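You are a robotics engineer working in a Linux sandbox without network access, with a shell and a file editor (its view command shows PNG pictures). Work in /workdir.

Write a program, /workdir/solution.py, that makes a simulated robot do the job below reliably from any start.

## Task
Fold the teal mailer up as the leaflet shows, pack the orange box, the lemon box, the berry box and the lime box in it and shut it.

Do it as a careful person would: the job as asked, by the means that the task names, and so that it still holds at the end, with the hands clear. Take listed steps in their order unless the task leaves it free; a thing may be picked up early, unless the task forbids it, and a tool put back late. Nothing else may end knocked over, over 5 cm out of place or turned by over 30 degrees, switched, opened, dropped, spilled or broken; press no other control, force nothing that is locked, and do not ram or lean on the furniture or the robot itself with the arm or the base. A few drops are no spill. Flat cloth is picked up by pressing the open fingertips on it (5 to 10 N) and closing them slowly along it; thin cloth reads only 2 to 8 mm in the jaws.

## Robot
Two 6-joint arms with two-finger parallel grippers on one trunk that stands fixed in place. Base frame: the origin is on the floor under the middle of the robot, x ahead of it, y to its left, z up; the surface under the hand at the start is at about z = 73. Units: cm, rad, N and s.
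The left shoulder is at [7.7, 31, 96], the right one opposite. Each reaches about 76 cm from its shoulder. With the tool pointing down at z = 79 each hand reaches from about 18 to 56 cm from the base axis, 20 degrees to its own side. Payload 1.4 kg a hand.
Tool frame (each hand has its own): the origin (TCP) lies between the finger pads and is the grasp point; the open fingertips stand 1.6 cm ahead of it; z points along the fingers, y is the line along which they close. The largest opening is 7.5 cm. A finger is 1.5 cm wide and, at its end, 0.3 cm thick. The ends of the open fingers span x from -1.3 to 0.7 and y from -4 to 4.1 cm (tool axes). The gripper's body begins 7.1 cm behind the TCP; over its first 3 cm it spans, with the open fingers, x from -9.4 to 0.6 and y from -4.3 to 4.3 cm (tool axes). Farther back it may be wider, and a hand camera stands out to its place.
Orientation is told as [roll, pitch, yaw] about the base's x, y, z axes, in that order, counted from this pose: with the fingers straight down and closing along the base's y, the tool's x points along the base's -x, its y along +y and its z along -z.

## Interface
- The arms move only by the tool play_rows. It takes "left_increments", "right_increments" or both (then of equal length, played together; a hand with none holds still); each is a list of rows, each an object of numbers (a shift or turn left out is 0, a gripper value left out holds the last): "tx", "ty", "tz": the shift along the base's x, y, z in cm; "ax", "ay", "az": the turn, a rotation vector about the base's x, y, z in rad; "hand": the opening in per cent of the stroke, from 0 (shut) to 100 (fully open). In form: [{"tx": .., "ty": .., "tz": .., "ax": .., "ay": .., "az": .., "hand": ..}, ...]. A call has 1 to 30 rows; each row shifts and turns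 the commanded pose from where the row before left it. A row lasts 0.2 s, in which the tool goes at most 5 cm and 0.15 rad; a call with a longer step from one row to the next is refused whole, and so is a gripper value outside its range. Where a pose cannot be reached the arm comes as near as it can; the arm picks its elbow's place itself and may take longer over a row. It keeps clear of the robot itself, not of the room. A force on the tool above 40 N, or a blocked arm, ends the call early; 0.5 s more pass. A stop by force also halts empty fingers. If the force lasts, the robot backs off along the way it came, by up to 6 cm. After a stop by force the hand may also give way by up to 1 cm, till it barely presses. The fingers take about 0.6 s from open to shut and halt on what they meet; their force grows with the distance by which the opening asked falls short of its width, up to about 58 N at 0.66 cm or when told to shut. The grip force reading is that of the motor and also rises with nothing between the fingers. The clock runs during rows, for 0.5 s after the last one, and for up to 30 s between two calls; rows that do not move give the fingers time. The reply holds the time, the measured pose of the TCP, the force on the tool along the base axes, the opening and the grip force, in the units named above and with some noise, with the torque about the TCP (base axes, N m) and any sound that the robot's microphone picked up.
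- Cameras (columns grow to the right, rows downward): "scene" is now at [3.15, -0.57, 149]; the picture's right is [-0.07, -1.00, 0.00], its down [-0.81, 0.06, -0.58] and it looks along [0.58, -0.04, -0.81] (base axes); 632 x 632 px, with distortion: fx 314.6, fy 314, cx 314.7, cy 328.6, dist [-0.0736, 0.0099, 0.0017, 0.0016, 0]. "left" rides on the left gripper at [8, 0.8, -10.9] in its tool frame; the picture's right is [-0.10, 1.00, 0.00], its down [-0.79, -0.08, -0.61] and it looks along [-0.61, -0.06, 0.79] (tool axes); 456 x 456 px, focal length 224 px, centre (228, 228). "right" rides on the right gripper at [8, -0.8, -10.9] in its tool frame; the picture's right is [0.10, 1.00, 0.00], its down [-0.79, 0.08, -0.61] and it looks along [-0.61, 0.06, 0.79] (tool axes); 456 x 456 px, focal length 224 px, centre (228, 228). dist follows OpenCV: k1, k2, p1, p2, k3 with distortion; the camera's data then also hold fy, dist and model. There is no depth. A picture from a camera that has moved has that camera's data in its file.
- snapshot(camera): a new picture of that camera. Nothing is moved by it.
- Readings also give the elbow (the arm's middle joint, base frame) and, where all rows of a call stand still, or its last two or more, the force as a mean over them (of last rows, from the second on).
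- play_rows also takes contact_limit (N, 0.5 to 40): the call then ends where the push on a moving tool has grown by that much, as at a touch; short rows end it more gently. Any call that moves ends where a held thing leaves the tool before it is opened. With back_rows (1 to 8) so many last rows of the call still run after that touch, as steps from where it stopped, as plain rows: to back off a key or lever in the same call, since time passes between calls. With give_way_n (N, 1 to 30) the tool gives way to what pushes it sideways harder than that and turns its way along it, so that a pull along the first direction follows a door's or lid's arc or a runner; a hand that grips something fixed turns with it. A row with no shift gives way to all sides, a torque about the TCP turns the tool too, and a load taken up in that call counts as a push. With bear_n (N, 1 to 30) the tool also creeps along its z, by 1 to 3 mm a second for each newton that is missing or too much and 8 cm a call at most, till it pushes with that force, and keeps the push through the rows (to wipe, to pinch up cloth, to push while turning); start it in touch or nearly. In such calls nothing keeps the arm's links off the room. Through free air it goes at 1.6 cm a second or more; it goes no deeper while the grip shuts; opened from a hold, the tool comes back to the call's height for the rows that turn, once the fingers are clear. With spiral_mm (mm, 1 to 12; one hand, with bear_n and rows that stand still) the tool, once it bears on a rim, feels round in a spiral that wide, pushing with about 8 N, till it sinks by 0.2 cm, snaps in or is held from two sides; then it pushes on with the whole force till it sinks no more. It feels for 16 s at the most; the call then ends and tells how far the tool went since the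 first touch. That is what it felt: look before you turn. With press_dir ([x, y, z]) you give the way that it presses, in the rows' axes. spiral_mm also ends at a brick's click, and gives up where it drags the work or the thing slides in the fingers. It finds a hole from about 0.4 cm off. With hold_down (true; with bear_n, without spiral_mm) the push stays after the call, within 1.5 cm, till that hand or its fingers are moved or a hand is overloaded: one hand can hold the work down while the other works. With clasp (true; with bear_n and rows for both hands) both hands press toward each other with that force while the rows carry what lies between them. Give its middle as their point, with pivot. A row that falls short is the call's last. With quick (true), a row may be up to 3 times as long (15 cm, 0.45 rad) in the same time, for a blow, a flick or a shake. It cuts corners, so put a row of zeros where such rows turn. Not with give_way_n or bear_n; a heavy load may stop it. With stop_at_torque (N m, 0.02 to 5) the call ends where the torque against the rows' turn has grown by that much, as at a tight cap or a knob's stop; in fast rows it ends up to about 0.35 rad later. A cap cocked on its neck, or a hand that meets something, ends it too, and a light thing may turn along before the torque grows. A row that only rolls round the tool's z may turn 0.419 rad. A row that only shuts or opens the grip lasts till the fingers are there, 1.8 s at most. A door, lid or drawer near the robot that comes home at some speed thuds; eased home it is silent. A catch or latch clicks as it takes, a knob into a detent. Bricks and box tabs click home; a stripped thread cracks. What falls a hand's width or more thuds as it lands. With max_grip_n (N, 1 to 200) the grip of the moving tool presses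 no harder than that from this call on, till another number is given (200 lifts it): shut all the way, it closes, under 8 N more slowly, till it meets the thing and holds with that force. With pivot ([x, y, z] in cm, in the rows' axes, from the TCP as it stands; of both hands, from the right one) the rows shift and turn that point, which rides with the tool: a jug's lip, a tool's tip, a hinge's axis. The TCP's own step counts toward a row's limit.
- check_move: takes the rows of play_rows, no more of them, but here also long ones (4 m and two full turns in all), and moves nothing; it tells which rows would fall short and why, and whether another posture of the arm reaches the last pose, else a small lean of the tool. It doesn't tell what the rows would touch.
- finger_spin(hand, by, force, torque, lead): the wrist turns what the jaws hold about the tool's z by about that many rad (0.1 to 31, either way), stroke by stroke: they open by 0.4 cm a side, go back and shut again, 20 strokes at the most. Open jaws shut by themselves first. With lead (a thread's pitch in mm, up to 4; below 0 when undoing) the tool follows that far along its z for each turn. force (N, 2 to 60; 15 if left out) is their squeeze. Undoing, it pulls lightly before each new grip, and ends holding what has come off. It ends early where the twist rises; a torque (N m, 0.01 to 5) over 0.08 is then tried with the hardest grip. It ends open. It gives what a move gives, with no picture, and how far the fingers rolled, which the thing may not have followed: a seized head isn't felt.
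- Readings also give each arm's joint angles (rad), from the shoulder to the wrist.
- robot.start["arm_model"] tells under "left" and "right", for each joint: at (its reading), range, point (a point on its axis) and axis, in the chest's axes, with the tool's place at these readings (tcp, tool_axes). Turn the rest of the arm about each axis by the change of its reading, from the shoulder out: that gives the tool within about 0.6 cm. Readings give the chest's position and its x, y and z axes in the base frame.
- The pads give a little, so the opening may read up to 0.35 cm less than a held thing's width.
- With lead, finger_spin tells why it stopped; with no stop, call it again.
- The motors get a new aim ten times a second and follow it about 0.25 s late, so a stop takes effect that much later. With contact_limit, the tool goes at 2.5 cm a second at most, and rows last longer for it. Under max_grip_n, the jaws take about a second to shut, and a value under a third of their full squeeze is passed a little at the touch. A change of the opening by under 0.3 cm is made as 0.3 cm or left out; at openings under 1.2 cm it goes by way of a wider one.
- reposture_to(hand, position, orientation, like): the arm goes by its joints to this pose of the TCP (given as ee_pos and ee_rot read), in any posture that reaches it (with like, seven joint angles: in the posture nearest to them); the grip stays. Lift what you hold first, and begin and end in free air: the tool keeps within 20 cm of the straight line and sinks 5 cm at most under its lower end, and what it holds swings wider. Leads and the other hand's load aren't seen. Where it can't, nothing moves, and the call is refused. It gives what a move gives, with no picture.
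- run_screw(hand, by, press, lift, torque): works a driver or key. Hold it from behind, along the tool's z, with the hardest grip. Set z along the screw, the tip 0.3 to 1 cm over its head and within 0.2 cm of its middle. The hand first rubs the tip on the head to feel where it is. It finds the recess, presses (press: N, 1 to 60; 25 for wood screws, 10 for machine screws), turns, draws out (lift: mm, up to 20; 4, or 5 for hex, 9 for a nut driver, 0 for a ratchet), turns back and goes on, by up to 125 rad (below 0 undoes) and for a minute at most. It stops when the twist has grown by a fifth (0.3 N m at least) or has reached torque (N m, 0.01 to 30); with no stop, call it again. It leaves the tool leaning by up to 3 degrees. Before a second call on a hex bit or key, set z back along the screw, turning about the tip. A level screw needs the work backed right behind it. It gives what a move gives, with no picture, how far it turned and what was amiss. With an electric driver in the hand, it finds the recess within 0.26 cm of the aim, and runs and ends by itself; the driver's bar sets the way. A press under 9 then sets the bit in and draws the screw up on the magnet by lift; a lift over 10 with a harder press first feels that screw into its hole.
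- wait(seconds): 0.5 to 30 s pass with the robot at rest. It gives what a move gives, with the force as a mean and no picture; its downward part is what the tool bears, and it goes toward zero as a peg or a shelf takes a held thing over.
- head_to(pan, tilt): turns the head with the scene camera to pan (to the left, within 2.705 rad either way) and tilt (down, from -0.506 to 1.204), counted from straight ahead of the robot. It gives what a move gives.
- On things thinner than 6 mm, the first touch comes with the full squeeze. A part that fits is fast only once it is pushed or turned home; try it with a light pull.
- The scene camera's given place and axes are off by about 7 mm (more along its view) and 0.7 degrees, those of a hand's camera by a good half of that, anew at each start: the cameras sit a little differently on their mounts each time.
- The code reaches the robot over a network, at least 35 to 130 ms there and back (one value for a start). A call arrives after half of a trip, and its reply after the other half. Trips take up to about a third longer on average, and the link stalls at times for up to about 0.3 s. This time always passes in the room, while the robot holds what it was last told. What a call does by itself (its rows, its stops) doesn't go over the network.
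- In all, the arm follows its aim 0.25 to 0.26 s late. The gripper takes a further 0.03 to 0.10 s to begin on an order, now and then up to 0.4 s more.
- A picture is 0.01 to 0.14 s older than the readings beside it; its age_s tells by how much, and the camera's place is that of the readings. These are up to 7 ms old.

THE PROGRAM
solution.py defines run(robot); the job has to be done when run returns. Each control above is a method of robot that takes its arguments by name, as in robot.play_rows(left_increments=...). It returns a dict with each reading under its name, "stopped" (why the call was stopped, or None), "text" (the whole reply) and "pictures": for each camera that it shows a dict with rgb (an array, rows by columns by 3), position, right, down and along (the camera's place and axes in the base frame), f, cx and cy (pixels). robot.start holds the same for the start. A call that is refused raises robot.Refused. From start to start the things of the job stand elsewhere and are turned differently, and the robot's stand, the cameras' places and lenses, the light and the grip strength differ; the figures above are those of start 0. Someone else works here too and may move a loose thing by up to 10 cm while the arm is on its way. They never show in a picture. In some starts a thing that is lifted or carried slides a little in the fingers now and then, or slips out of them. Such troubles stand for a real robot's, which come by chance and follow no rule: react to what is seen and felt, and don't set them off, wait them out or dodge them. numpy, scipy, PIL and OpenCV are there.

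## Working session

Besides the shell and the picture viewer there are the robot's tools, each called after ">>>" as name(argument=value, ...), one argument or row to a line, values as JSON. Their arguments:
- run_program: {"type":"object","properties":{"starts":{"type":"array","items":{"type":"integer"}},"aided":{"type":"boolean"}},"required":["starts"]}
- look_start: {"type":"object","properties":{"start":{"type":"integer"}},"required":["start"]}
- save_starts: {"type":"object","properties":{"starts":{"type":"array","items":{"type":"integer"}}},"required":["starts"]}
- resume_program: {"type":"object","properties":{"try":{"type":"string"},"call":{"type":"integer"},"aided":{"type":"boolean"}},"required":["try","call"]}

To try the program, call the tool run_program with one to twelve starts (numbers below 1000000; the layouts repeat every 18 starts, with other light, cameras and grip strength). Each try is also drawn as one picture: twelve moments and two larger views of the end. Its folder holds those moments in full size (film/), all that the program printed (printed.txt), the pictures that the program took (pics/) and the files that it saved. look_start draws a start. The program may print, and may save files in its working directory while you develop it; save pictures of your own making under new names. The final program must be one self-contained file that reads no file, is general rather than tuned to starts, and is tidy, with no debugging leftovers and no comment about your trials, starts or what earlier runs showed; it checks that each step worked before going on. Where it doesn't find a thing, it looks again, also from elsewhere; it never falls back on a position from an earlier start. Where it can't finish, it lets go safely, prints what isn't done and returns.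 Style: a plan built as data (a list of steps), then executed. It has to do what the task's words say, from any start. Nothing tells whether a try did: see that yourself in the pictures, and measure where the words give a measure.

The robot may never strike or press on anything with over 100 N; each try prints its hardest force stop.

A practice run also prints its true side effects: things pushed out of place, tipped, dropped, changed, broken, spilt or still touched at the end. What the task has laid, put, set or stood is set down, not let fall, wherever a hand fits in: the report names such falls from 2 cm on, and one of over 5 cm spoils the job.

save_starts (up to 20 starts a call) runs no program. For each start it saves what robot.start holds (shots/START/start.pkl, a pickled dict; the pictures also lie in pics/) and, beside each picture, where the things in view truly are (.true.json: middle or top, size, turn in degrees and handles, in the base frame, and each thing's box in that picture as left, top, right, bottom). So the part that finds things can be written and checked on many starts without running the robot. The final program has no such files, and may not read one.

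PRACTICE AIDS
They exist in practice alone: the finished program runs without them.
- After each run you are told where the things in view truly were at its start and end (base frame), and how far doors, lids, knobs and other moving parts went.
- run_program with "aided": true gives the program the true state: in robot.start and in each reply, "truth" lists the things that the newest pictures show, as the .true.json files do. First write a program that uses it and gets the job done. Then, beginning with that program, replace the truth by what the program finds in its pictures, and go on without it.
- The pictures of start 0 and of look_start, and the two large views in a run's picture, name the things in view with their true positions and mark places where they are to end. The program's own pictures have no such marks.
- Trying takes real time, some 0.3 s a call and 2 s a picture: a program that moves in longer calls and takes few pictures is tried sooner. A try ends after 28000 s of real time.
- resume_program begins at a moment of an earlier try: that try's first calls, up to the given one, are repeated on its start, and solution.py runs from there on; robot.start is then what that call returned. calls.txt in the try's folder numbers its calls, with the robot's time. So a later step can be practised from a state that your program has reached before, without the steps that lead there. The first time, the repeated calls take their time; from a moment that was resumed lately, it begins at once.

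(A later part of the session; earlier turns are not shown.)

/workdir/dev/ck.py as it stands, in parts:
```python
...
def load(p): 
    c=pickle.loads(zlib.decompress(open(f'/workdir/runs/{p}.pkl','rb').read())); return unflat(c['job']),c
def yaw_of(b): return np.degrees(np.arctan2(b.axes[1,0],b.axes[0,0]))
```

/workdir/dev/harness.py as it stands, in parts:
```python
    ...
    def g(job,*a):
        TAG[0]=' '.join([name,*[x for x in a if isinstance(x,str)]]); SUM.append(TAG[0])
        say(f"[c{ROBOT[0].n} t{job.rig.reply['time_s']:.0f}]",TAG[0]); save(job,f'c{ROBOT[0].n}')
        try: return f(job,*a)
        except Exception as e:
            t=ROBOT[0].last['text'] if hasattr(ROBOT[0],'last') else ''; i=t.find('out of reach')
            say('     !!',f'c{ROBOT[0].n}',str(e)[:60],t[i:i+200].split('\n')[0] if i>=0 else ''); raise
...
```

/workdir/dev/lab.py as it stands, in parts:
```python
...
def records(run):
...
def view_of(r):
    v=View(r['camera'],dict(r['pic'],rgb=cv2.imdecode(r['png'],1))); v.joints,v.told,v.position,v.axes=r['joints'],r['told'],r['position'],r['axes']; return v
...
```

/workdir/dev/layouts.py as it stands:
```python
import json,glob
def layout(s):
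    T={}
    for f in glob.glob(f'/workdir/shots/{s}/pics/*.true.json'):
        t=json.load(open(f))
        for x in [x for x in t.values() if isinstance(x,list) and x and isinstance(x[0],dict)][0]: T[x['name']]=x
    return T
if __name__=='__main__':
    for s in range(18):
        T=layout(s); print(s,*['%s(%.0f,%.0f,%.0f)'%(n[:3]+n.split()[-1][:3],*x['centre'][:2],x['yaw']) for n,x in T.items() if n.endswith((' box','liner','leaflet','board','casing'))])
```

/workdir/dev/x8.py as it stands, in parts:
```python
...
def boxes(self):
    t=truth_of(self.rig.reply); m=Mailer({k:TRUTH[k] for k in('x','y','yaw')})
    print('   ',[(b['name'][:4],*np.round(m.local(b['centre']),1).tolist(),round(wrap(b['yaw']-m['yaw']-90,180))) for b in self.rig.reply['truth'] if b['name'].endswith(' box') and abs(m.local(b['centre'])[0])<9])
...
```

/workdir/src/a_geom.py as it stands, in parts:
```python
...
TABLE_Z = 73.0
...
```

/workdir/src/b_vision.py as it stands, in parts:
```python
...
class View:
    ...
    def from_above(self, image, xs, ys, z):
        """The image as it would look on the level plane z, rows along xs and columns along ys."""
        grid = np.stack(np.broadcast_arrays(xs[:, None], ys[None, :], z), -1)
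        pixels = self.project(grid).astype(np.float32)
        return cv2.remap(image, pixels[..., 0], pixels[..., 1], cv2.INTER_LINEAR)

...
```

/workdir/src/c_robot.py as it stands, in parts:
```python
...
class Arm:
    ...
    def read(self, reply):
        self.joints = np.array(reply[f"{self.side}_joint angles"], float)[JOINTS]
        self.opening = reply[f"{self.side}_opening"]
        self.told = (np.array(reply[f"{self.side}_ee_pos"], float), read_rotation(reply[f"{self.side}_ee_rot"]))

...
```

```bash
cd /workdir; cat src/b_vision.py src/b_wstate.py; ls dev; cat dev/mk.sh
```

```text
# ---------------------------------------------------------------- pictures

class View:
    """A picture, with its camera's place and the colour measures that the searches use."""

    def __init__(self, camera, picture):
        self.camera, self.joints, self.rgb = camera, None, picture["rgb"]
        self.position = np.array(picture["position"], float)
        axes = np.array([picture["right"], picture["down"], picture["along"]], float).T
        self.axes = Rotation.from_matrix(axes).as_matrix()
        self.told = (self.position, self.axes)
        self.focal = np.array([picture["f"], picture.get("fy", picture["f"])], float)
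        self.centre = np.array([picture["cx"], picture["cy"]], float)
        self.dist = np.array(picture.get("dist", np.zeros(5)), float)
        self.smooth = cv2.GaussianBlur(self.rgb.astype(np.float32), (0, 0), 0.7)
        red, green, blue = np.moveaxis(self.smooth + 4, 2, 0)
        self.cyan = np.minimum(np.log(green / red), np.log(blue / red))
        self.yellow = np.minimum(np.log(green / blue), np.log(red / blue))
        self.contrast = blue - red

    def ride_on(self, arm):
        """Keep the camera's place in the tool's frame, with the angles that the joints had."""
        tcp, tool = arm.chain.pose(arm.joints)
        self.told = ((self.position - tcp) @ tool, tool.T @ self.axes)
        self.joints = arm.joints - BACKLASH * arm.lead / FRICTION

    def project(self, points):
        local = (np.asarray(points, float) - self.position) @ self.axes
        depth = np.maximum(local[..., 2], 1e-3)
        x, y = np.clip(local[..., 0] / depth, -1.5, 1.5), np.clip(local[..., 1] / depth, -1.5, 1.5)
        k1, k2, p1, p2, k3 = self.dist
        r2 = x * x + y * y
        gain = 1 + r2 * (k1 + r2 * (k2 + r2 * k3))
        bent = np.stack([x * gain + 2 * p1 * x * y + p2 * (r2 + 2 * x * x),
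                         y * gain + p1 * (r2 + 2 * y * y) + 2 * p2 * x * y], -1)
        return bent * self.focal + self.centre

    def sample(self, image, pixels, outside=0.0):
        return map_coordinates(image, [pixels[..., 1], pixels[..., 0]], order=1, cval=outside)

    def from_above(self, image, xs, ys, z):
        """The image as it would look on the level plane z, rows along xs and columns along ys."""
        grid = np.stack(np.broadcast_arrays(xs[:, None], ys[None, :], z), -1)
        pixels = self.project(grid).astype(np.float32)
        return cv2.remap(image, pixels[..., 0], pixels[..., 1], cv2.INTER_LINEAR)

    def cover(self, mailer):
        """The pixels that a mailer would take up."""
        mask = np.zeros(self.cyan.shape, np.uint8)
        for outline in mailer.outlines().values():
            if ((outline - self.position) @ self.axes[:, 2]).min() > 1:
                cv2.fillPoly(mask, [np.round(self.project(outline) * 16).astype(np.int32)], 1, shift=4)
        return mask


TEAL, WOOD = 0.33, 0.28         # least cyan of the mailer, least yellow of the table


def find_blank(view):
    """The flat blank's rough place in a scene picture, and the share of it that shows as teal."""
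    cell, reach = 0.5, 26
    xs, ys = np.arange(-10, 95, cell), np.arange(-60, 60, cell)
    teal = view.from_above((view.cyan > TEAL).astype(np.float32), xs, ys, TABLE_Z)
    wood = view.from_above((view.yellow > WOOD).astype(np.float32), xs, ys, TABLE_Z)
    size = int(2 * reach / cell) + 1
    best = (-np.inf, None)
    for yaw in range(-180, 180, 4):
        shape = np.zeros((size, size), np.uint8)
        for outline in Mailer({"x": reach, "y": reach, "yaw": yaw}).outlines().values():
            cv2.fillPoly(shape, [np.round(outline[:, 1::-1] / cell).astype(np.int32)], 1)
        rim = cv2.dilate(shape, np.ones((9, 9))) - shape
        score = (cv2.matchTemplate(teal - wood, shape.astype(np.float32), cv2.TM_CCORR)
                 - cv2.matchTemplate(teal, rim.astype(np.float32), cv2.TM_CCORR)) / shape.sum()
        i, j = np.unravel_index(score.argmax(), score.shape)
        if score[i, j] > best[0]:
            best = (score[i, j], Mailer({"x": xs[i] + reach, "y": ys[j] + reach, "yaw": float(yaw)}))
    return best[1], best[0]


def _edge_points(spacing=0.45):
    """For each panel, points along its outline and the outward direction there."""
    result = {}
    for name, (_, _, _, outline) in PANELS.items():
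        points, outward = [], []
        for a, b in zip(outline, np.roll(outline, -1, 0)):
            length = np.linalg.norm(b - a)
            if length > 0.9:
                for t in np.linspace(0.35 / length, 1 - 0.35 / length, int(length / spacing)):
                    points.append(a + t * (b - a))
                    outward.append(np.cross(b - a, UP) / length)
        result[name] = (np.array(points), np.array(outward))
    return result


EDGES = _edge_points()


class Edges:
    """Points of the mailer's outline, each matched to a place in one picture."""

    def __init__(self, view, mailer, reach):
        self.view = view
        frames, cover = mailer.frames(), view.cover(mailer)
        self.matches = {}
        steps = np.arange(-reach - 2.5, reach + 2.6, 0.5)
        for name, (flat, outward) in EDGES.items():
            rot, shift = frames[name]
            points = flat @ rot.T + shift
            pixels = view.project(points)
            along = view.project(points + 0.05 * np.cross(UP, outward) @ rot.T) - pixels
            normal = unit(along[:, ::-1] * [1, -1] + 1e-9)
            normal *= np.sign(((view.project(points + 0.05 * outward @ rot.T) - pixels) * normal).sum(1))[:, None]
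            face = np.sign(((view.project(points + 0.05 * rot[:, 2]) - pixels) * normal).sum(1))
            flat = flat + face[:, None] * UP * CARD / 2
            pixels = view.project(flat @ rot.T + shift)
            free = sum(view.sample(cover, pixels + k * normal, 1) for k in (2.5, 4.0)) == 0
            line = pixels[:, None] + steps[:, None] * normal[:, None]
            cyan, yellow, contrast = (view.sample(image, line) for image in (view.cyan, view.yellow, view.contrast))
            drop = contrast[:, 4:-6] - contrast[:, 6:-4]
            peak = (drop >= contrast[:, 3:-7] - contrast[:, 5:-5]) & (drop > contrast[:, 5:-5] - contrast[:, 7:-3])
            found = peak & (cyan[:, :-10] > TEAL) & (yellow[:, 10:] > WOOD) & (drop > 0.2 * (contrast[:, :-10] - contrast[:, 10:]))
            pick = np.where(found, np.abs(steps[5:-5]), np.inf).argmin(1)
            keep = free & found.any(1) & ((points - view.position) @ view.axes[:, 2] > 3)
            if keep.any():
                window = np.take_along_axis(contrast, pick[:, None] + np.arange(1, 10), 1)
                weight = np.maximum(-np.diff(window, axis=1), 0) ** 2 + 1e-9
                offset = steps[pick + 5] + weight @ np.arange(-1.75, 1.8, 0.5) / weight.sum(1)
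                self.matches[name] = (flat[keep], (pixels + offset[:, None] * normal)[keep], normal[keep])

    def misses(self, frames):
        """Distances (px) of the matched places from the outline."""
        if not self.matches:
            return np.zeros(0)
        points = np.vstack([flat @ frames[name][0].T + frames[name][1] for name, (flat, _, _) in self.matches.items()])
        pixels, normals = (np.vstack([match[k] for match in self.matches.values()]) for k in (1, 2))
        return ((self.view.project(points) - pixels) * normals).sum(1)


def soften(misses, scale):
    """Residuals whose squares sum to a Cauchy loss."""
    return np.sign(misses) * np.sqrt(np.log1p((misses / scale) ** 2))


def fit_outline(views, unpack, x, spreads, reaches, extra=lambda x: []):
    """Fit parameters x (about zero, with these spreads) to the mailer's outline in the pictures.

    unpack(x) places the views' cameras and returns the mailer for each view. Gives x and each view's misses.
    """
    def misses(x):
        mailers = unpack(x)
        frames = {id(mailer): mailer.frames() for mailer in set(mailers)}
        return [e.misses(frames[id(mailer)]) for e, mailer in zip(edges, mailers)]

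    def residuals(x):
        return np.concatenate([0.6 * soften(miss, max(0.6, reach / 5)) for miss in misses(x)] + [x / spreads, extra(x)])

    for reach in reaches:
        edges = [Edges(view, mailer, reach) for view, mailer in zip(views, unpack(x))]
        x = least_squares(residuals, x, x_scale=spreads, max_nfev=6).x
    return x, misses(x)


# ---------------------------------------------------------------- the mailer's state from pictures

def _borders(spacing=0.7):
    """Points along all cut edges and creases: panel's number, flat place, direction, and whether on the panel's crease."""
    def on_crease(point, name):
        _, hinge, axis, outline = PANELS[name]
        return np.linalg.norm(np.cross(point - hinge, axis)) < 0.01 and cv2.pointPolygonTest(
            np.float32(outline[:, :2]), tuple(point[:2]), True) > -0.02

    rows = []
    for number, (name, (parent, _, _, outline)) in enumerate(PANELS.items()):
        for a, b in zip(outline, np.roll(outline, -1, 0)):
            count = int(np.linalg.norm(b - a) / spacing + 0.3)
            for point in a + np.outer((np.arange(count) + 0.5) / max(count, 1), b - a):
                if not any(on_crease(point, child) for child in PANELS if PANELS[child][0] == name):
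                    rows.append((number, point, (b - a) / count, bool(parent) and on_crease(point, name)))
    return map(np.array, zip(*rows))


def _panel_map(cell=0.05):
    """The number of the panel at each place of the flat blank."""
    numbers = np.full((int(50 / cell),) * 2, -1, np.int16)
    for number, (*_, outline) in enumerate(PANELS.values()):
        cv2.fillPoly(numbers, [np.round((outline[:, 1::-1] + 25) / cell).astype(np.int32)], number)
    return lambda places: numbers[tuple(np.clip((np.moveaxis(places, -1, 0) + 25) / cell + 0.5, 0, len(numbers) - 1).astype(int))]


OWNER, BORDER, ALONG, IS_CREASE = _borders()
PANEL_AT = _panel_map()
CORNERS = np.vstack([outline for *_, outline in PANELS.values()])
CORNER_OWNER = np.repeat(np.arange(len(PANELS)), [len(outline) for *_, outline in PANELS.values()])
CORNER_SPLITS = np.flatnonzero(np.diff(CORNER_OWNER)) + 1


def crowding(pixels, normals, lengths, weights):
    """For each piece of border, how many pieces lie on the same line of the picture there."""
    shown = np.flatnonzero(weights)
    pairs = shown[cKDTree(pixels[shown]).query_pairs(6, output_type="ndarray")]
    own, other = np.vstack([pairs, pairs[:, ::-1]]).T
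    (dx, dy), (nx, ny) = (pixels[other] - pixels[own]).T, normals[own].T
    shared = np.clip((lengths[own] + lengths[other]) / 2 - np.abs(dx * ny - dy * nx), 0, np.minimum(lengths[own], lengths[other]))
    close = np.clip(1.3 - np.abs(dx * nx + dy * ny) / 2.2, 0, 1) * (normals[own] * normals[other]).sum(1) ** 2
    return 1 + np.bincount(own, weights[other] * close * shared, len(pixels)) / lengths


class Evidence:
    """What one picture tells about the mailer: where it is teal, and where the teal ends or changes its shade."""

    def __init__(self, view):
        self.view = view
        core, near = np.uint8(view.cyan > TEAL), np.ones((5, 5))
        low, high = cv2.erode(view.contrast, near), cv2.dilate(view.contrast, near)
        teal = np.where(cv2.erode(core, near), 1, cv2.dilate(core, near) * (view.contrast - low) / (high - low + 1e-3))
        light = view.smooth.max(2)
        hand = (light < 0.5 * np.median(light[view.yellow > WOOD])) & (view.cyan < 0.15)
        known = 1 - cv2.dilate(cv2.morphologyEx(np.float32(hand), cv2.MORPH_OPEN, near), near)
        self.area = np.float32(known * (2 * teal - 1))
        inside = cv2.erode(np.float32(core), np.ones((3, 3)))
        shade = np.log(cv2.GaussianBlur(view.smooth[..., 1:].mean(2), (0, 0), 0.6) + 4)
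        slopes = [gain * cv2.Sobel(image, cv2.CV_32F, *axis, ksize=1) / 2
                  for image, gain in ((cv2.GaussianBlur(np.float32(teal), (0, 0), 0.7), 2.5 * known), (shade, 20 * inside)) for axis in ((1, 0), (0, 1))]
        self.slopes, self.known = np.dstack(slopes), known

    def score(self, corners, points, along, weights, rots, shifts, flat, nudge):
        view, mask = self.view, np.zeros(self.area.shape, np.uint8)
        for outline in np.split(np.round((view.project(corners) + nudge) * 16).astype(np.int32), CORNER_SPLITS):
            cv2.fillPoly(mask, [outline], 1, shift=4)
        eye = np.einsum("kij,ki->kj", rots, view.position - shifts)[:, None]
        crossing = (flat[..., 2] * eye[..., 2] < 0) & (np.abs(flat[..., 2]) > 0.1)
        panel, index = np.nonzero(crossing)
        near, far = flat[crossing], eye[panel, 0]
        hits = near[:, :2] + (near[:, 2] / (near[:, 2] - far[:, 2]))[:, None] * (far - near)[:, :2]
        weights = weights.copy()
        weights[index[PANEL_AT(hits) == panel]] = 0
        pixels = view.project(points)
        across = (view.project(points + along) - pixels)[:, ::-1] * [1, -1]
        length = np.linalg.norm(across, axis=1) + 1e-6
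        place = np.float32(pixels + nudge)[None]
        slopes, known = (cv2.remap(image, place, None, cv2.INTER_LINEAR)[0] for image in (self.slopes, self.known))
        steep = np.abs((slopes.reshape(-1, 2, 2) * across[:, None]).sum(2)).max(1) / length
        area = cv2.mean(self.area, mask)[0] * cv2.countNonZero(mask)
        weights /= crowding(pixels, across / length[:, None], length, weights)
        return 0.3 * area + (weights * length * (steep / (0.6 + steep) * 1.6 - 0.35 * known)).sum()


def likeness(evidence, mailer, nudges):
    """How well the pictures, each shifted by some pixels, show a mailer in this state."""
    rots, shifts = map(np.array, zip(*mailer.frames().values()))
    points = np.einsum("nij,nj->ni", rots[OWNER], BORDER) + shifts[OWNER]
    along = np.einsum("nij,nj->ni", rots[OWNER], ALONG)
    corners = np.einsum("nij,nj->ni", rots[CORNER_OWNER], CORNERS) + shifts[CORNER_OWNER]
    bends = np.abs([mailer.values.get(name, 0) for name in PANELS])
    weights = np.where(IS_CREASE, np.clip(bends[OWNER] / 30 - 0.5, 0, 1), 1.0)
    flat = (points - shifts[:, None]) @ rots
    sunk = np.maximum(TABLE_Z - corners[:, 2], 0).sum()
    return sum(e.score(corners, points, along, weights, rots, shifts, flat, nudge) for e, nudge in zip(evidence, nudges)) - 20 * sunk


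def lines(directions, step, count):
    return [np.outer(step * np.r_[-count:0, 1:count + 1], direction) for direction in directions if direction.any()]


def climb(score, x, tries):
    """Move x to the best of each line's offsets in turn; gives x and its score."""
    best = score(x)
    for offsets in tries:
        scores = [score(x + offset) for offset in offsets]
        if max(scores) > best:
            x, best = x + offsets[np.argmax(scores)], max(scores)
    return x, best


def fit_mailer(views, before, expected, fixed):
    """The mailer's state in the pictures; the values named in `expected` have been worked on and may be anything."""
    evidence, guess, before = [Evidence(view) for view in views], before.but(expected | fixed), before.but(fixed)
    keys = [*PLACE, *list(PANELS)[1:]]
    axis = {key: row * (key not in fixed) for key, row in zip(keys + [0, 1, 2, 3], np.eye(len(keys) + 4))}
    spreads = np.array([10, 10, 30] + [12 if key in expected else 5 for key in keys[3:]] + [1.5] * 4)

    def score(x):
        mailer, nudges = guess.moved(keys, x), [np.zeros(2), *x[-4:].reshape(2, 2)]
        if any(mailer[key] > (112 if key == "tuck" else 94) for key in keys[3:]):
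            return -np.inf
        return likeness(evidence, mailer, nudges) - 3 * np.log1p((x / spreads) ** 2).sum() - (x[-4:] ** 2).sum()

    places = [0.15 * axis["x"], 0.15 * axis["y"], 0.6 * axis["yaw"]]
    creases = {key: axis[key] + axis.get(key.replace("inner", "rim"), 0) * key.endswith("inner") for key in keys[3:] if "rim" not in key}
    creases = {key: direction / (2.5 if key in ("back", "lid") or "inner" in key else 1) for key, direction in creases.items()}
    counter = [axis[a] - axis[b] for a, b in (("back", "lid"), ("lid", "tuck"), ("left outer", "left rim"), ("right outer", "right rim"))]
    worked = [direction for key, direction in creases.items() if key in expected]
    starts = [np.zeros(len(axis)), np.array([before[key] - guess[key] for key in keys] + [0] * 4)][:1 + bool(expected)]
    rough = lines(places, 10, 7) + lines(places, 3, 3) + lines(worked, 6, 20) + lines(places, 1.5, 2) + lines(worked, 2.5, 3)
    x, _ = max((climb(score, x, rough) for x in starts), key=lambda fit: fit[1])
    fine = [*places, *(0.4 * axis[k] for k in range(4))]
    for step, count in ((4, 6), (2, 2), (0.8, 2)):
        x, _ = climb(score, x, lines(fine, step / 3, 2) + lines([*creases.values(), *counter], step, count))
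    return guess.moved(keys, climb(score, x, lines(fine, 0.15, 2))[0])


def refit_place(view, mailer):
    """The mailer's place as one camera has it, which a hand can go by with no error of its own calibration."""
    evidence, steps = [Evidence(view)], np.diag([0.1, 0.1, 0.4])[[1, 0, 2]]

    def score(x):
        return likeness(evidence, mailer.moved(PLACE, x), [np.zeros(2)]) - ((x / [0.4, 0.6, 2]) ** 2).sum()

    return mailer.moved(PLACE, climb(score, np.zeros(3), lines(steps, 2, 4) + lines(steps, 1, 2) + lines(steps, 0.4, 2))[0])
an2.py
base.py
boxes.py
cal0.py
ck.py
crop.py
dbg.py
dims.py
dry.py
e1.py
e2.py
e3.py
e4.py
e5.py
e6.py
e7.py
ed.py
film.py
fit0.py
geo.py
harness.py
job.py
k.py
lab.py
layouts.py
lib0.py
mk.sh
off.py
park.py
peek.py
peek2.py
peek3.py
rec.py
show.py
sum.py
t_find.py
util.py
x1.py
x10.py
x2.py
x3.py
x4.py
x5.py
x6.py
x7.py
x8.py
x9.py
#!/bin/sh
# mk.sh STOP [run_dir:step|cN ...] ; STOP = None, index, or -n for n steps on; extra code in $EXTRA
cd /workdir
cat src/[a-y]_*.py dev/rec.py dev/harness.py > solution.py
[ -n "$EXTRA" ] && cat $EXTRA >> solution.py
python3 - "$@" >> solution.py <<'P'
import sys,base64,glob,pickle,zlib
a=sys.argv; print('CHEAT=0'); print('STOP=',a[1]); C=[]
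for x in a[2:]:
    r,k=x.split(':'); f=glob.glob(f'runs/{r}/ck{k}.pkl')[0]; b=open(f,'rb').read()
    C.append(base64.b64encode(b).decode()); print(f,'call',pickle.loads(zlib.decompress(b))['n'],file=sys.stderr)
print('CK=',repr(C))
P
python3 -m py_compile solution.py
```

```bash
cd /workdir; cat dev/harness.py dev/rec.py dev/ck.py dev/sum.py dev/boxes.py dev/dry.py; ls runs | tail -30; ls runs/129_start19 | head -20; ls shots | head -50
```

```text
import sys
GAUGE=[0,np.zeros(3),np.zeros(3)]
def gauged(t):
    t={k:v for k,v in t.items() if k!='tilt'}; p=about(UP,GAUGE[0])@(np.array([t['x'],t['y'],0])-GAUGE[1])+GAUGE[2]
    return Mailer(t|dict(x=p[0],y=p[1],yaw=t['yaw']+GAUGE[0]))
_calibrate=calibrate
def calibrate(rig,sightings):
    m,mi=_calibrate(rig,sightings)
    if TRUTH:
        GAUGE[:]=wrap(m['yaw']-TRUTH['yaw']),np.array([TRUTH['x'],TRUTH['y'],0]),np.array([m['x'],m['y'],0])
    say('cal',[(len(k),round(float(np.median(abs(k))),2)) if len(k) else 0 for k in mi],np.round(GAUGE[0],1),(GAUGE[2]-GAUGE[1]).round(1))
    return m,mi
def say(*a):
    with open('log.txt','a') as f: print(*a,file=f)
_fit=globals().get('fit_mailer'); LAST={}
def fit_mailer(views,mailer,expected,fixed):
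    with open('see.pkl','ab') as f: pickle.dump(dict(n=ROBOT[0].n,tag=TAG[0],before=mailer.values,expected=expected,fixed=fixed,truth=gauged(TRUTH).values if TRUTH else None),f)
    m=gauged(TRUTH) if CHEAT else _fit(views,mailer,expected,fixed)
    ch={k:v for k,v in m.values.items() if abs(v-LAST.get(k,0))>(0.3 if k in 'xy' else 1.5) or k in expected}; LAST.update(m.values)
    s=' '.join(f'{ab(k)}={x:.{1 if k in "xy" else 0}f}' for k,x in ch.items())
    if TRUTH and not CHEAT:
        FRESH={k for f in SEEN[-3:] for k in f}
        t=gauged(TRUTH); s+=' ERR '+' '.join(f'{ab(k)}{wrap(m[k]-x):+.{1 if k in ("x","y","yaw") else 0}f}' for k,x in t.values.items() if k in FRESH and k not in fixed and abs(wrap(m[k]-x))>(0.25 if k in 'xy' else 1 if k=='yaw' else 4))
    say('     ->',s); return m
def flat(o):
    if type(o).__name__ in('Job','Rig','Arm','Chain','Mailer','Pose','Table'): return ('@',type(o).__name__,{k:flat(v) if k!='sightings' else [0]*len(v) for k,v in o.__dict__.items() if k not in('robot','reply','scene')})
    if type(o).__name__=='Box': return ('#',*o)
    if isinstance(o,dict): return {k:flat(v) for k,v in o.items()}
    if isinstance(o,list): return [flat(v) for v in o]
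    return o
def unflat(o):
    if isinstance(o,tuple) and o and isinstance(o[0],str) and o[0]=='#': return Box(*o[1:])
    if isinstance(o,tuple) and len(o)==3 and isinstance(o[0],str) and o[0]=='@':
        x=object.__new__(globals()[o[1]]); x.__dict__.update({k:unflat(v) for k,v in o[2].items()})
        if o[1]=='Arm': x.limits=x.chain.limits.copy(); x.limits[2,0]=LEAST_ELBOW
        return x
    if isinstance(o,dict): return {k:unflat(v) for k,v in o.items()}
    if isinstance(o,list): return [unflat(v) for v in o]
    return o
ROBOT=[None]; SUM=[]; K=[0]; ONLY=None
def save(job,name):
    import zlib
    open(f'ck{name}.pkl','wb').write(zlib.compress(pickle.dumps(dict(n=ROBOT[0].n,k=K[0],job=flat(job),gauge=GAUGE,truth=TRUTH,boxt=BOXT))))
def _wrap(name):
    f=getattr(Job,name)
    def g(job,*a):
        TAG[0]=' '.join([name,*[x for x in a if isinstance(x,str)]]); SUM.append(TAG[0])
        say(f"[c{ROBOT[0].n} t{job.rig.reply['time_s']:.0f}]",TAG[0]); save(job,f'c{ROBOT[0].n}')
        try: return f(job,*a)
        except Exception as e:
            t=ROBOT[0].last['text'] if hasattr(ROBOT[0],'last') else ''; i=t.find('out of reach')
            say('     !!',f'c{ROBOT[0].n}',str(e)[:60],t[i:i+200].split('\n')[0] if i>=0 else ''); raise
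    g.__name__=name; return g
_li=Job.look_inside
def li(job):
    _li(job); m=Mailer({k:TRUTH[k] for k in PLACE}) if TRUTH else None
    say('     row',np.round(job.row,1),'true',*[np.r_[m.local(b[:3]),wrap(b[3]-m['yaw']-90,180),b[4]].round(1) for b in BOXT.values() if abs(m.local(b[:3])[0])<9] if m else '')
_move=Rig.move
def move(rig,side,*poses,**o):
    _move(rig,side,*poses,**o)
    if TAG[0].startswith('lift_edge') and len(poses)>2:
        a=rig.arms[side]; t=truth_of(rig.reply); k=TAG[0][10:]
        with open('log.txt','a') as f: print('  o%.2f z%.2f a%.0f'%(a.opening,a.pose.tip[2]-a.goal.tip[2],t.get(k,np.nan)),end='',file=f)
Rig.move=move
_done={}
def _patch(step):
    act,*a=step.action
    return step._replace(action=(_done.setdefault(act.__name__,_wrap(act.__name__)),*a),needs=tuple(map(_patch,step.needs)),then=tuple(li if f is _li else f for f in step.then))
def run(robot):
    import zlib,collections
    global STOP
    cks=[pickle.loads(zlib.decompress(base64.b64decode(c))) for c in CK]
    ck=min(cks,key=lambda c:sum(abs(a.joints-np.array(robot.start[h+'_joint angles'])[JOINTS]).sum() for h,a in unflat(c['job']).rig.arms.items())) if CK else None
    if ck and STOP and STOP<0: STOP=ck['k']-STOP
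    robot=ROBOT[0]=Counting(robot,ck['n'] if ck else 0); first=0
    if ck:
        job=unflat(ck['job']); job.rig.robot=robot; job.__dict__.setdefault('clicked',set(job.latched)); job.holder=None; job.__dict__.setdefault('row',[]); job.packed=tuple(job.packed); job.__dict__.setdefault('rubbed',set()); [a.__dict__.setdefault('aim_known',True) for a in job.rig.arms.values()]; job.rig.reply=robot.start; first=ck['k']; GAUGE[:]=ck['gauge']; TRUTH.update(ck['truth']); BOXT.update(ck['boxt']); job.scene=job.rig.look('scene')
    else: job=Job(robot)
    t0=time.process_time()
    for k,step in list(enumerate(PLAN))[first:STOP]:
        K[0]=k; save(job,k)
        if ONLY is not None and k==first: step=step._replace(needs=(),tries=ONLY) if ONLY>0 else step._replace(tries=-ONLY)
        say(f'== {k} c{robot.n}')
        try: carry_out(job,_patch(step))
        except (Trouble,robot.Refused) as e:
            print('FAILED',k,e); say('FAILED',k,e); break
    else:
        k=len(PLAN[:STOP]); open(f'ck{k}.pkl','wb').write(zlib.compress(pickle.dumps(dict(n=robot.n,k=k,job=flat(job),gauge=GAUGE,truth=TRUTH,boxt=BOXT)))); print('DONE',k)
    try: job.rest(*SIDES)
    except Trouble: t=robot.last['text']; print('REST',t[t.find('out of reach'):][:300])
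    print('c',robot.n,'cpu %.0f'%(time.process_time()-t0),{k:n for k,n in collections.Counter(SUM).items() if n>1})


import pickle, time, base64
TRUTH={}; BOXT={}; REC=[]
SHORT={'front wall':'front','back wall':'back','lid':'lid','tuck flap':'tuck'}
for _s in SIDES:
    SHORT.update({f'{_s} front ear':f'{_s} front ear',f'{_s} back ear':f'{_s} back ear',f'{_s} outer wall':f'{_s} outer',f'{_s} wall top':f'{_s} rim',f'{_s} inner wall':f'{_s} inner',f'{_s} lid wing':f'{_s} wing'})
def truth_of(reply):
    v={}
    for t in reply.get('truth') or []:
        if t['name']=='teal mailer': v.update(x=t['centre'][0],y=t['centre'][1],yaw=t['yaw'],tilt=t['tilt'])
        elif t['name'][12:] in SHORT: v[SHORT[t['name'][12:]]]=t['now']
        elif t['name'].endswith(' box'): BOXT[t['name'][:-4]]=(*t['centre'],t['yaw'],t['tilt'])
    return v
def ab(k): return ''.join(w[0] for w in k.split()) if ' ' in k else k
def brief(v): return ' '.join(f'{ab(k)}={x:.{1 if k in "xy" else 0}f}' for k,x in v.items() if abs(x)>=2 or k=='y')
class Counting:
    def __init__(s,robot,n): s.robot,s.n,s.start,s.Refused=robot,n,robot.start,robot.Refused
    def __getattr__(s,k):
        f=getattr(s.robot,k)
        def g(**kw):
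            s.n+=1; r=f(**kw); TRUTH.update(truth_of(r)); s.last=r
            if r.get('stopped') and 'left the tool' not in r['stopped']: say('     STOP',s.n,r['text'][r['text'].find('out of reach'):][:170] if 'reach' in r['stopped'] else r['stopped'][:60],*[(r[h+'_ee_pos'],r[h+'_contact_force'],r[h+'_opening']) for h in SIDES if h+'_increments' in kw])
            elif r.get('stopped'): say('     left-tool',s.n,r['stopped'][:30]) if not VERB else say(r['text'])
            if r.get('heard'): say('     heard',s.n,r['heard'])
            return r
        return g
TAG=['']; SEEN=[]; VERB=0
_look=Rig.look
def look(self,camera):
    v=_look(self,camera); p=self.robot.last['pictures'][camera]
    SEEN.append(list(truth_of(self.robot.last)))
    with open('rec.pkl','ab') as f:
        pickle.dump(dict(tag=TAG[0],n=self.robot.n,camera=camera,pic={k:x for k,x in p.items() if k!='rgb'},png=cv2.imencode('.png',p['rgb'])[1],joints=v.joints,told=v.told,
            position=v.position,axes=v.axes,truth=dict(TRUTH),seen=list(truth_of(self.robot.last)),boxes=dict(BOXT),errors=self.errors,
            tool={h:(a.pose.tip,a.pose.axes,a.opening) for h,a in self.arms.items()}),f)
    return v
Rig.look=look
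exec(open('/workdir/dev/lab.py').read())
import zlib,base64
src=open('/workdir/dev/harness.py').read(); exec(src[src.index('def unflat'):src.index('ROBOT=[')])
def load(p): 
    c=pickle.loads(zlib.decompress(open(f'/workdir/runs/{p}.pkl','rb').read())); return unflat(c['job']),c
def yaw_of(b): return np.degrees(np.arctan2(b.axes[1,0],b.axes[0,0]))
import sys,glob,re
# sum.py run : one line per start
for d in sorted(glob.glob(f'/workdir/runs/{sys.argv[1]}*'),key=lambda d:int(d.split('start')[1])):
    try: L=open(d+'/log.txt').read()
    except OSError: print(d,'no log'); continue
    out=[]
    for blk in re.split(r'^== ',L,flags=re.M)[1:]:
        k=blk.split()[0]; acts=re.findall(r'^\[c\d+ t\d+\] (\S+)',blk,flags=re.M)
        s=''.join({'slide':'s','park':'p','lift_edge':'L','right_walls':'W','survey':'v'}.get(a,'x') for a in acts)
        if s not in('x','v',''): out.append(f"{k}:{s}{'!'*blk.count('!!')}")
    P=open(d+'/printed.txt').read().strip().split('\n')
    print(d.split('_start')[1],' '.join(out),'|',' '.join(p for p in P if p.startswith(('FAILED','DONE','Stopped')) or 'Error' in p)[:110],re.findall(r't(\d+)\]',L)[-1:])
exec(open('/workdir/dev/lab.py').read())
# boxes.py run : true places of the boxes in/over the mailer, and hand vs box
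for d in sorted(glob.glob(f'/workdir/runs/{sys.argv[1]}*')):
  run=d.split('/')[-1]; last=None; print(run)
  for r in records(run):
    if r['run']!=run or r['n']<300: continue
    t=r['truth']; m=Mailer({k:t[k] for k in PLACE})
    B={k:np.r_[m.local(b[:3]),wrap(b[3]-t['yaw']-90,180),b[4]].round(1).tolist() for k,b in r['boxes'].items() if abs(m.local(b[:3])[0])<9 and abs(m.local(b[:3])[1])<9}
    s=' '.join(f"{k[:3]}({b[0]},{b[1]}{'' if abs(b[2]-1.1)<.15 else ' h%.1f'%b[2]}{'' if abs(b[3])<3 else ' y%d'%b[3]}{'' if b[4]<3 else ' t%d'%b[4]})" for k,b in B.items())
    key=np.array([b[:3] for b in B.values()])
    if B and (last is None or key.shape!=last.shape or np.abs(key-last).max()>.25): print('  ',r['n'],r['tag'],s); last=key
exec(open('/workdir/dev/lab.py').read())
src=open('/workdir/dev/off.py').read(); exec(src[src.index("START="):src.index("import json,glob")])
class FakeRobot:
    class Refused(Exception): pass
    start=START
    def wait(s,**k): return None
import os; FLIP=int(os.environ.get('FLIP',1)); NOTES={}
def note(k,v): NOTES[k]=min(NOTES.get(k,99),v)
def play(self,tracks,holding=False,**o):
    count=max(len(r) for r in tracks.values()); job=JOB[0]
    for k in range(count):
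        for side,rows in tracks.items():
            q,f,op=row_at(rows,(k+1)/count); a=self.arms[side]; a.wanted=a.joints=q; a.force=f
            if op is not None: a.opening=max(op,3.05 if job.carrying==side or o.get('max_grip_n')==15 and job.mode=='box' else 0) if job.mode!='lift' or op>=STROKE else op+2.8
            p=a.pose; lo,hi=a.chain.limits.T; lo=lo.copy(); lo[2]=.35; mg=np.degrees(np.minimum(q-lo,hi-q))
            if mg.min()<6: note(f'{side[0]}.j{mg.argmin()}',mg.min())
            b=min((p.tip+p.axes@pt)[0]-least for pt,least in BODY_LIMITS)
            w=p.tip+p.axes@[0,0,-21.6]
            if b<0 and abs(w[1])<30 and w[2]<99: note(f'{side[0]}.body',b)
        if k%2==0 and (SW[0] or k%6==0):
            Cs={h:cloud(h,a.pose,a.opening,a.joints)[0] for h,a in self.arms.items()}
            d=cKDTree(np.vstack(list(Cs['left'].values()))[::3]).query(np.vstack(list(Cs['right'].values()))[::3],distance_upper_bound=6)[0].min()
            if d<3.4: note('hands'+'~'*SW[0],d)
            if SW[0]:
                for h in tracks:
                    P=np.vstack([c[::4] for c in Cs[h].values()]); P=P[(np.abs(job.mailer.local(P))<[22,27,22]).all(1)]
                    for m in job.states if len(P) else ():
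                        fr=m.frames()
                        for n in PANELS:
                            d=pdist(P,n,fr).min()
                            if d<1.5: note(f'{h[0]}~{n}',d)
Rig.play=play; Rig.wait=lambda s,t:None; Rig.settle=lambda s,*a,**k:None; Rig.look=lambda s,c:None
_mb=Rig.move_both; SW=[0]; JOB=[None]
def mb(self,paths,**o):
    SW[0]=int(any(p[0].pace is None for p in paths.values())); _mb(self,paths,**o)
Rig.move_both=mb
Watcher.confirm=lambda s:None; Rig.aim_anew=lambda s,h:None
def dry(x0,y0,dyaw=0,dx=0,only=None):
    job=JOB[0]=Job(FakeRobot()); job.table=T=object.__new__(Table); T.edges=(20,70,y0+37); T.top=np.ones((len(T.XS),len(T.YS)),bool)
    T.places={n:Mailer(dict(x=x,y=y0,yaw=-90.)) for n,x in (('first',x0),('flat',min(x0,35.5)),('upright',41.5))}
    job.mailer=T.places['first']; job.states=[job.mailer]; job.mode=''; job.rest(*SIDES); job.look_out(*SIDES)
    def do(step,force=False):
        if step.action[0] in (Job.survey,Job.park) or step.done(job,0) and not force: return
        for n in step.needs: do(n)
        act,*args=step.action; ex=step.expected if isinstance(step.expected,dict) else {}
        job.mode={Job.lift_edge:'lift',Job.pack:'box'}.get(act,'')
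        if act==Job.pack:
            job.boxes[args[0]]=Box(np.array([38+10*(args[0] in('berry','lime')),y0+FLIP*(28 if args[0] in('orange','berry') else -28),73.]),np.eye(3)); job.rest(*SIDES)
        NOTES.clear(); job.states=[job.mailer,job.mailer.but(ex)]
        if not only or act.__name__ in only:
            try: ex=ex|(act(job,*args) or {}); job.look_out(*SIDES)
            except (Trouble,StopIteration) as e: NOTES[str(e)]=0; job.touching.clear(); n=dict(NOTES); job.look_out(*SIDES); NOTES.clear(); NOTES.update(n)
        elif act==Job.slide: job.mailer=job.mailer.but({k:T.places[args[0]][k] for k in PLACE})
        if act==Job.slide: ex=ex|{k:T.places[args[0]][k]+d for k,d in zip(PLACE,(dx,0,dyaw))}
        if NOTES: print('  ',act.__name__,*args[:2],{k:round(float(v),1) for k,v in NOTES.items()})
        if act==Job.pack: job.row=job.row+[BERTHS[len(job.row)][0]]; job.packed=BOXES[:len(job.row)]
        job.mailer=job.mailer.but(ex); job.latched={h for h in SIDES if job.mailer[h+' outer']>76}
    print('x0,y0',x0,y0,dyaw,dx)
    for step in PLAN:
        do(step)
        if step.action[0]==Job.latch_side:
            h=step.action[1]; keep=job.mailer; job.mailer=keep.but({h+' outer':50,h+' rim':50,h+' inner':50}); job.latched.discard(h); do(step._replace(needs=()),True); job.mailer=keep
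        if step is ROW:
            for row in ([-6],[-5,0],[-5,-2,3],[-5,-2,1,6]): job.row=row; job.mode=''; do(ROW)
        if step.action[0]==Job.lower_lid: do(slide('upright'),True)
refit_place=lambda v,m:m; fit_box=lambda v,m,n,p,s:(p(np.zeros(3)),1)
fit_lying=lambda v,m,n,b,r:(b,1); colour_maps=lambda v:None
if __name__=='__main__':
    for a in sys.argv[1].split():
        dry(*map(float,a.split(',')),only=sys.argv[2:])
117_start4
118_start2
119_start3
120_start2
121_start2
122_start2
123_start2
124_start3
125_start3
126_start3
127_start12
127_start20
127_start23
127_start4
128_start20
129_start19
129_start21
129_start22
129_start24
129_start25
129_start26
130_start24
131_start26
132_start24
133_start24
134_start22
135_start26
136_start20
137_start21
138_start21
calls.txt
ck0.pkl
ck1.pkl
ck10.pkl
ck11.pkl
ck12.pkl
ck13.pkl
ck14.pkl
ck15.pkl
ck2.pkl
ck3.pkl
ck4.pkl
ck5.pkl
ck6.pkl
ck7.pkl
ck8.pkl
ck9.pkl
ckc0.pkl
ckc100.pkl
ckc118.pkl
0
1
10
11
12
13
14
15
16
17
2
3
4
5
6
7
8
9
```

```bash
cd /workdir; cat dev/lab.py; cat dev/park.py | head -60; cat > /tmp/t.py <<'E'
exec(open('/workdir/dev/ck.py').read())
job,c=load('129_start19/ckc637')
T=job.table
R=[r for r in records('129_start19') if r['camera']=='scene']
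v=view_of(R[0])
top=np.dstack([v.from_above(v.smooth[...,k],T.XS,T.YS,TABLE_Z) for k in range(3)])
img=top.copy(); img[~T.top]*=0.5
img=cv2.resize(img[::-1,::-1],None,fx=4,fy=4)
a=cv2.resize(v.rgb,(640,640))
cv2.imwrite('/tmp/g.png',np.hstack([a,img.astype(np.uint8)])[...,::-1])
print(T.edges,{k:(b.bottom.round(1),round(yaw_of(b))) for k,b in job.boxes.items()})
E
python3 /tmp/t.py
```

```text
import pickle,sys,glob,time,json
for _f in sorted(glob.glob('/workdir/src/[a-y]_*.py')): exec(compile(open(_f).read(),_f,'exec'))
def records(run):
    out=[]
    for d in sorted(glob.glob(f'/workdir/runs/{run}*')):
        try: f=open(d+'/rec.pkl','rb')
        except OSError: continue
        while True:
            try: r=pickle.load(f)
            except EOFError: break
            r['run']=d.split('/')[-1]; out.append(r)
    return out
def view_of(r):
    v=View(r['camera'],dict(r['pic'],rgb=cv2.imdecode(r['png'],1))); v.joints,v.told,v.position,v.axes=r['joints'],r['told'],r['position'],r['axes']; return v
def sheet(ims,cols,path='/tmp/g.png'):
    ims=list(ims); ims+=[ims[0]*0]*(-len(ims)%cols)
    cv2.imwrite(path,np.vstack([np.hstack(ims[i:i+cols]) for i in range(0,len(ims),cols)])[...,::-1])
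def overlay(v,m,sc=1):
    im=cv2.resize(v.rgb,None,fx=sc,fy=sc,interpolation=cv2.INTER_CUBIC)
    for O in m.outlines().values():
        D=np.vstack([np.linspace(a,b,8) for a,b in zip(O,np.roll(O,-1,0))])
        if ((D-v.position)@v.axes[:,2]).min()>1: cv2.polylines(im,[np.round(((v.project(D)+.5)*sc-.5)*16).astype(np.int32)],True,(255,0,0),1,cv2.LINE_AA,4)
    return im
def ab(k): return ''.join(w[0] for w in k.split()) if ' ' in k else k
def sees(run):
    for d in sorted(glob.glob(f'/workdir/runs/{run}*')):
        R={r['n']:r for r in records(d.split('/')[-1]) if r['run']==d.split('/')[-1]}
        try: f=open(d+'/see.pkl','rb')
        except OSError: continue
        while True:
            try: s=pickle.load(f)
            except EOFError: break
            s['recs']=[R[n] for n in range(s['n']-2,s['n']+1)]; s['fresh']={k for r in s['recs'] for k in r['seen']}; s['run']=d.split('/')[-1]
            yield s
def errs(m,s,lim=3):
    return ' '.join(f'{ab(k)}{wrap(m[k]-x):+.{2 if k in ("x","y") else 1 if k=="yaw" else 0}f}' for k,x in (s['truth'] or {}).items() if k in s['fresh'] and abs(wrap(m[k]-x))>(0.1 if k in 'xy' else 0.6 if k=='yaw' else lim))
def state(m): return ' '.join(f'{ab(k)}={x:.0f}' for k,x in m.values.items() if abs(x)>=3 and k not in PLACE)
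def crops(views,m,size=400):
    out=[]
    for v in views:
        im=overlay(v,m,3) if m else cv2.resize(v.rgb,None,fx=3,fy=3,interpolation=cv2.INTER_CUBIC)
        P=np.vstack(list((m or M0).outlines().values())); p=v.project(P); c=(p.min(0)+p.max(0))/2*3; h=np.ptp(p,axis=0).max()*1.5+30
        im=cv2.resize(cv2.getRectSubPix(im,(int(2*h),)*2,tuple(c)),(size,size),interpolation=cv2.INTER_AREA)
        out.append(im if v.camera=='scene' else im[::-1,::-1])
    return out
exec(open('/workdir/dev/dry.py').read().split("if __name__")[0])
exec(open('/workdir/dev/layouts.py').read().split("if __name__")[0])
EDG={0:(20,64,36),1:(30,74,38),2:(26,65,47),3:(28,72,40),4:(30,80,43),5:(24,69,39),6:(20,58,37),7:(20,61,30),8:(19,60,42),9:(22,62,37),10:(24,69,32),11:(20,56,26),12:(19,60,36),13:(18,56,42),14:(18,60,41),15:(24,68,40),16:(19,63,30),17:(20,65,32)}
def setup(s):
    job=JOB[0]=Job(FakeRobot()); job.table=T=object.__new__(Table); front,back,left=T.edges=EDG[s]; L=layout(s)
    T.top=(T.XS[:,None]>=front)&(T.YS<=left)&~((T.XS[:,None]>back)&(np.abs(T.YS-(left-38))<21))&~((np.hypot(T.XS[:,None]-front-24,T.YS-left+85)<3))&(T.XS[:,None]<back+12)
    y=np.clip(left-37,-5,2); first=np.clip(min(back-25.5,max(35.5,front+12.5)),31,43)
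    T.places={n:Mailer(dict(x=x,y=y,yaw=-90.)) for n,x in (('first',first),('flat',min(first,35.5)),('upright',41.5))}
    m=L['teal mailer']; job.mailer=Mailer(dict(x=m['centre'][0],y=m['centre'][1],yaw=m['yaw']))
    job.boxes={n:Box(np.array([*L[n+' box']['centre'][:2],73.]),about(UP,L[n+' box']['yaw'])) if n+' box' in L else Box(np.array([52,-28,73.]),about(UP,70)) for n in BOXES}
    job.states=[]; job.mode=''
    return job
def clear(job):
    for k in range(8):
        w=job.in_the_way()
        if not w: return
        try: name,g,put=job.parking(); side,pitch=g.side,f'{g.pitch}/{g.twist}'; spot=Box(np.r_[put.tip[:2],73],about(UP,180)); job.rig.arms[side].wanted=job.rig.arms[side].reach(g.on(job.boxes[name]).shifted(CARRY*UP)); job.rig.arms[side].track(level_way(job.rig.arms[side],put.shifted(CARRY*UP)))
        except Trouble as e: print(' !!',e,end=''); return
        print(f' {name[:2]}:{side[0]}{pitch}({spot.bottom[0]:.0f},{spot.bottom[1]:.0f})',end=''); job.boxes[name]=spot
if __name__=='__main__':
  for s in map(int,sys.argv[1:] or range(18)):
    job=setup(s); t0=time.time(); print(s,end=':'); clear(job); print(' |',end='')
    job.mailer=job.table.places['first']; clear(job); print(' |',end='')
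    job.mailer=job.table.places['upright'].but({'back':90,'front':90,'right outer':90,'left outer':90}); job.latched=set(SIDES)
    for n in BOXES: clear(job); job.packed[n]=0
    print('  t%.0f'%(time.time()-t0))
(np.float64(29.5), np.float64(74.0), np.float64(54.5)) {'orange': (array([38.2, 30.7, 73. ]), 1), 'lemon': (array([ 45. , -28.1,  73. ]), 26), 'berry': (array([48.8, 31.6, 73. ]), 0), 'lime': (array([ 50.3, -32.3,  73. ]), 174)}
```

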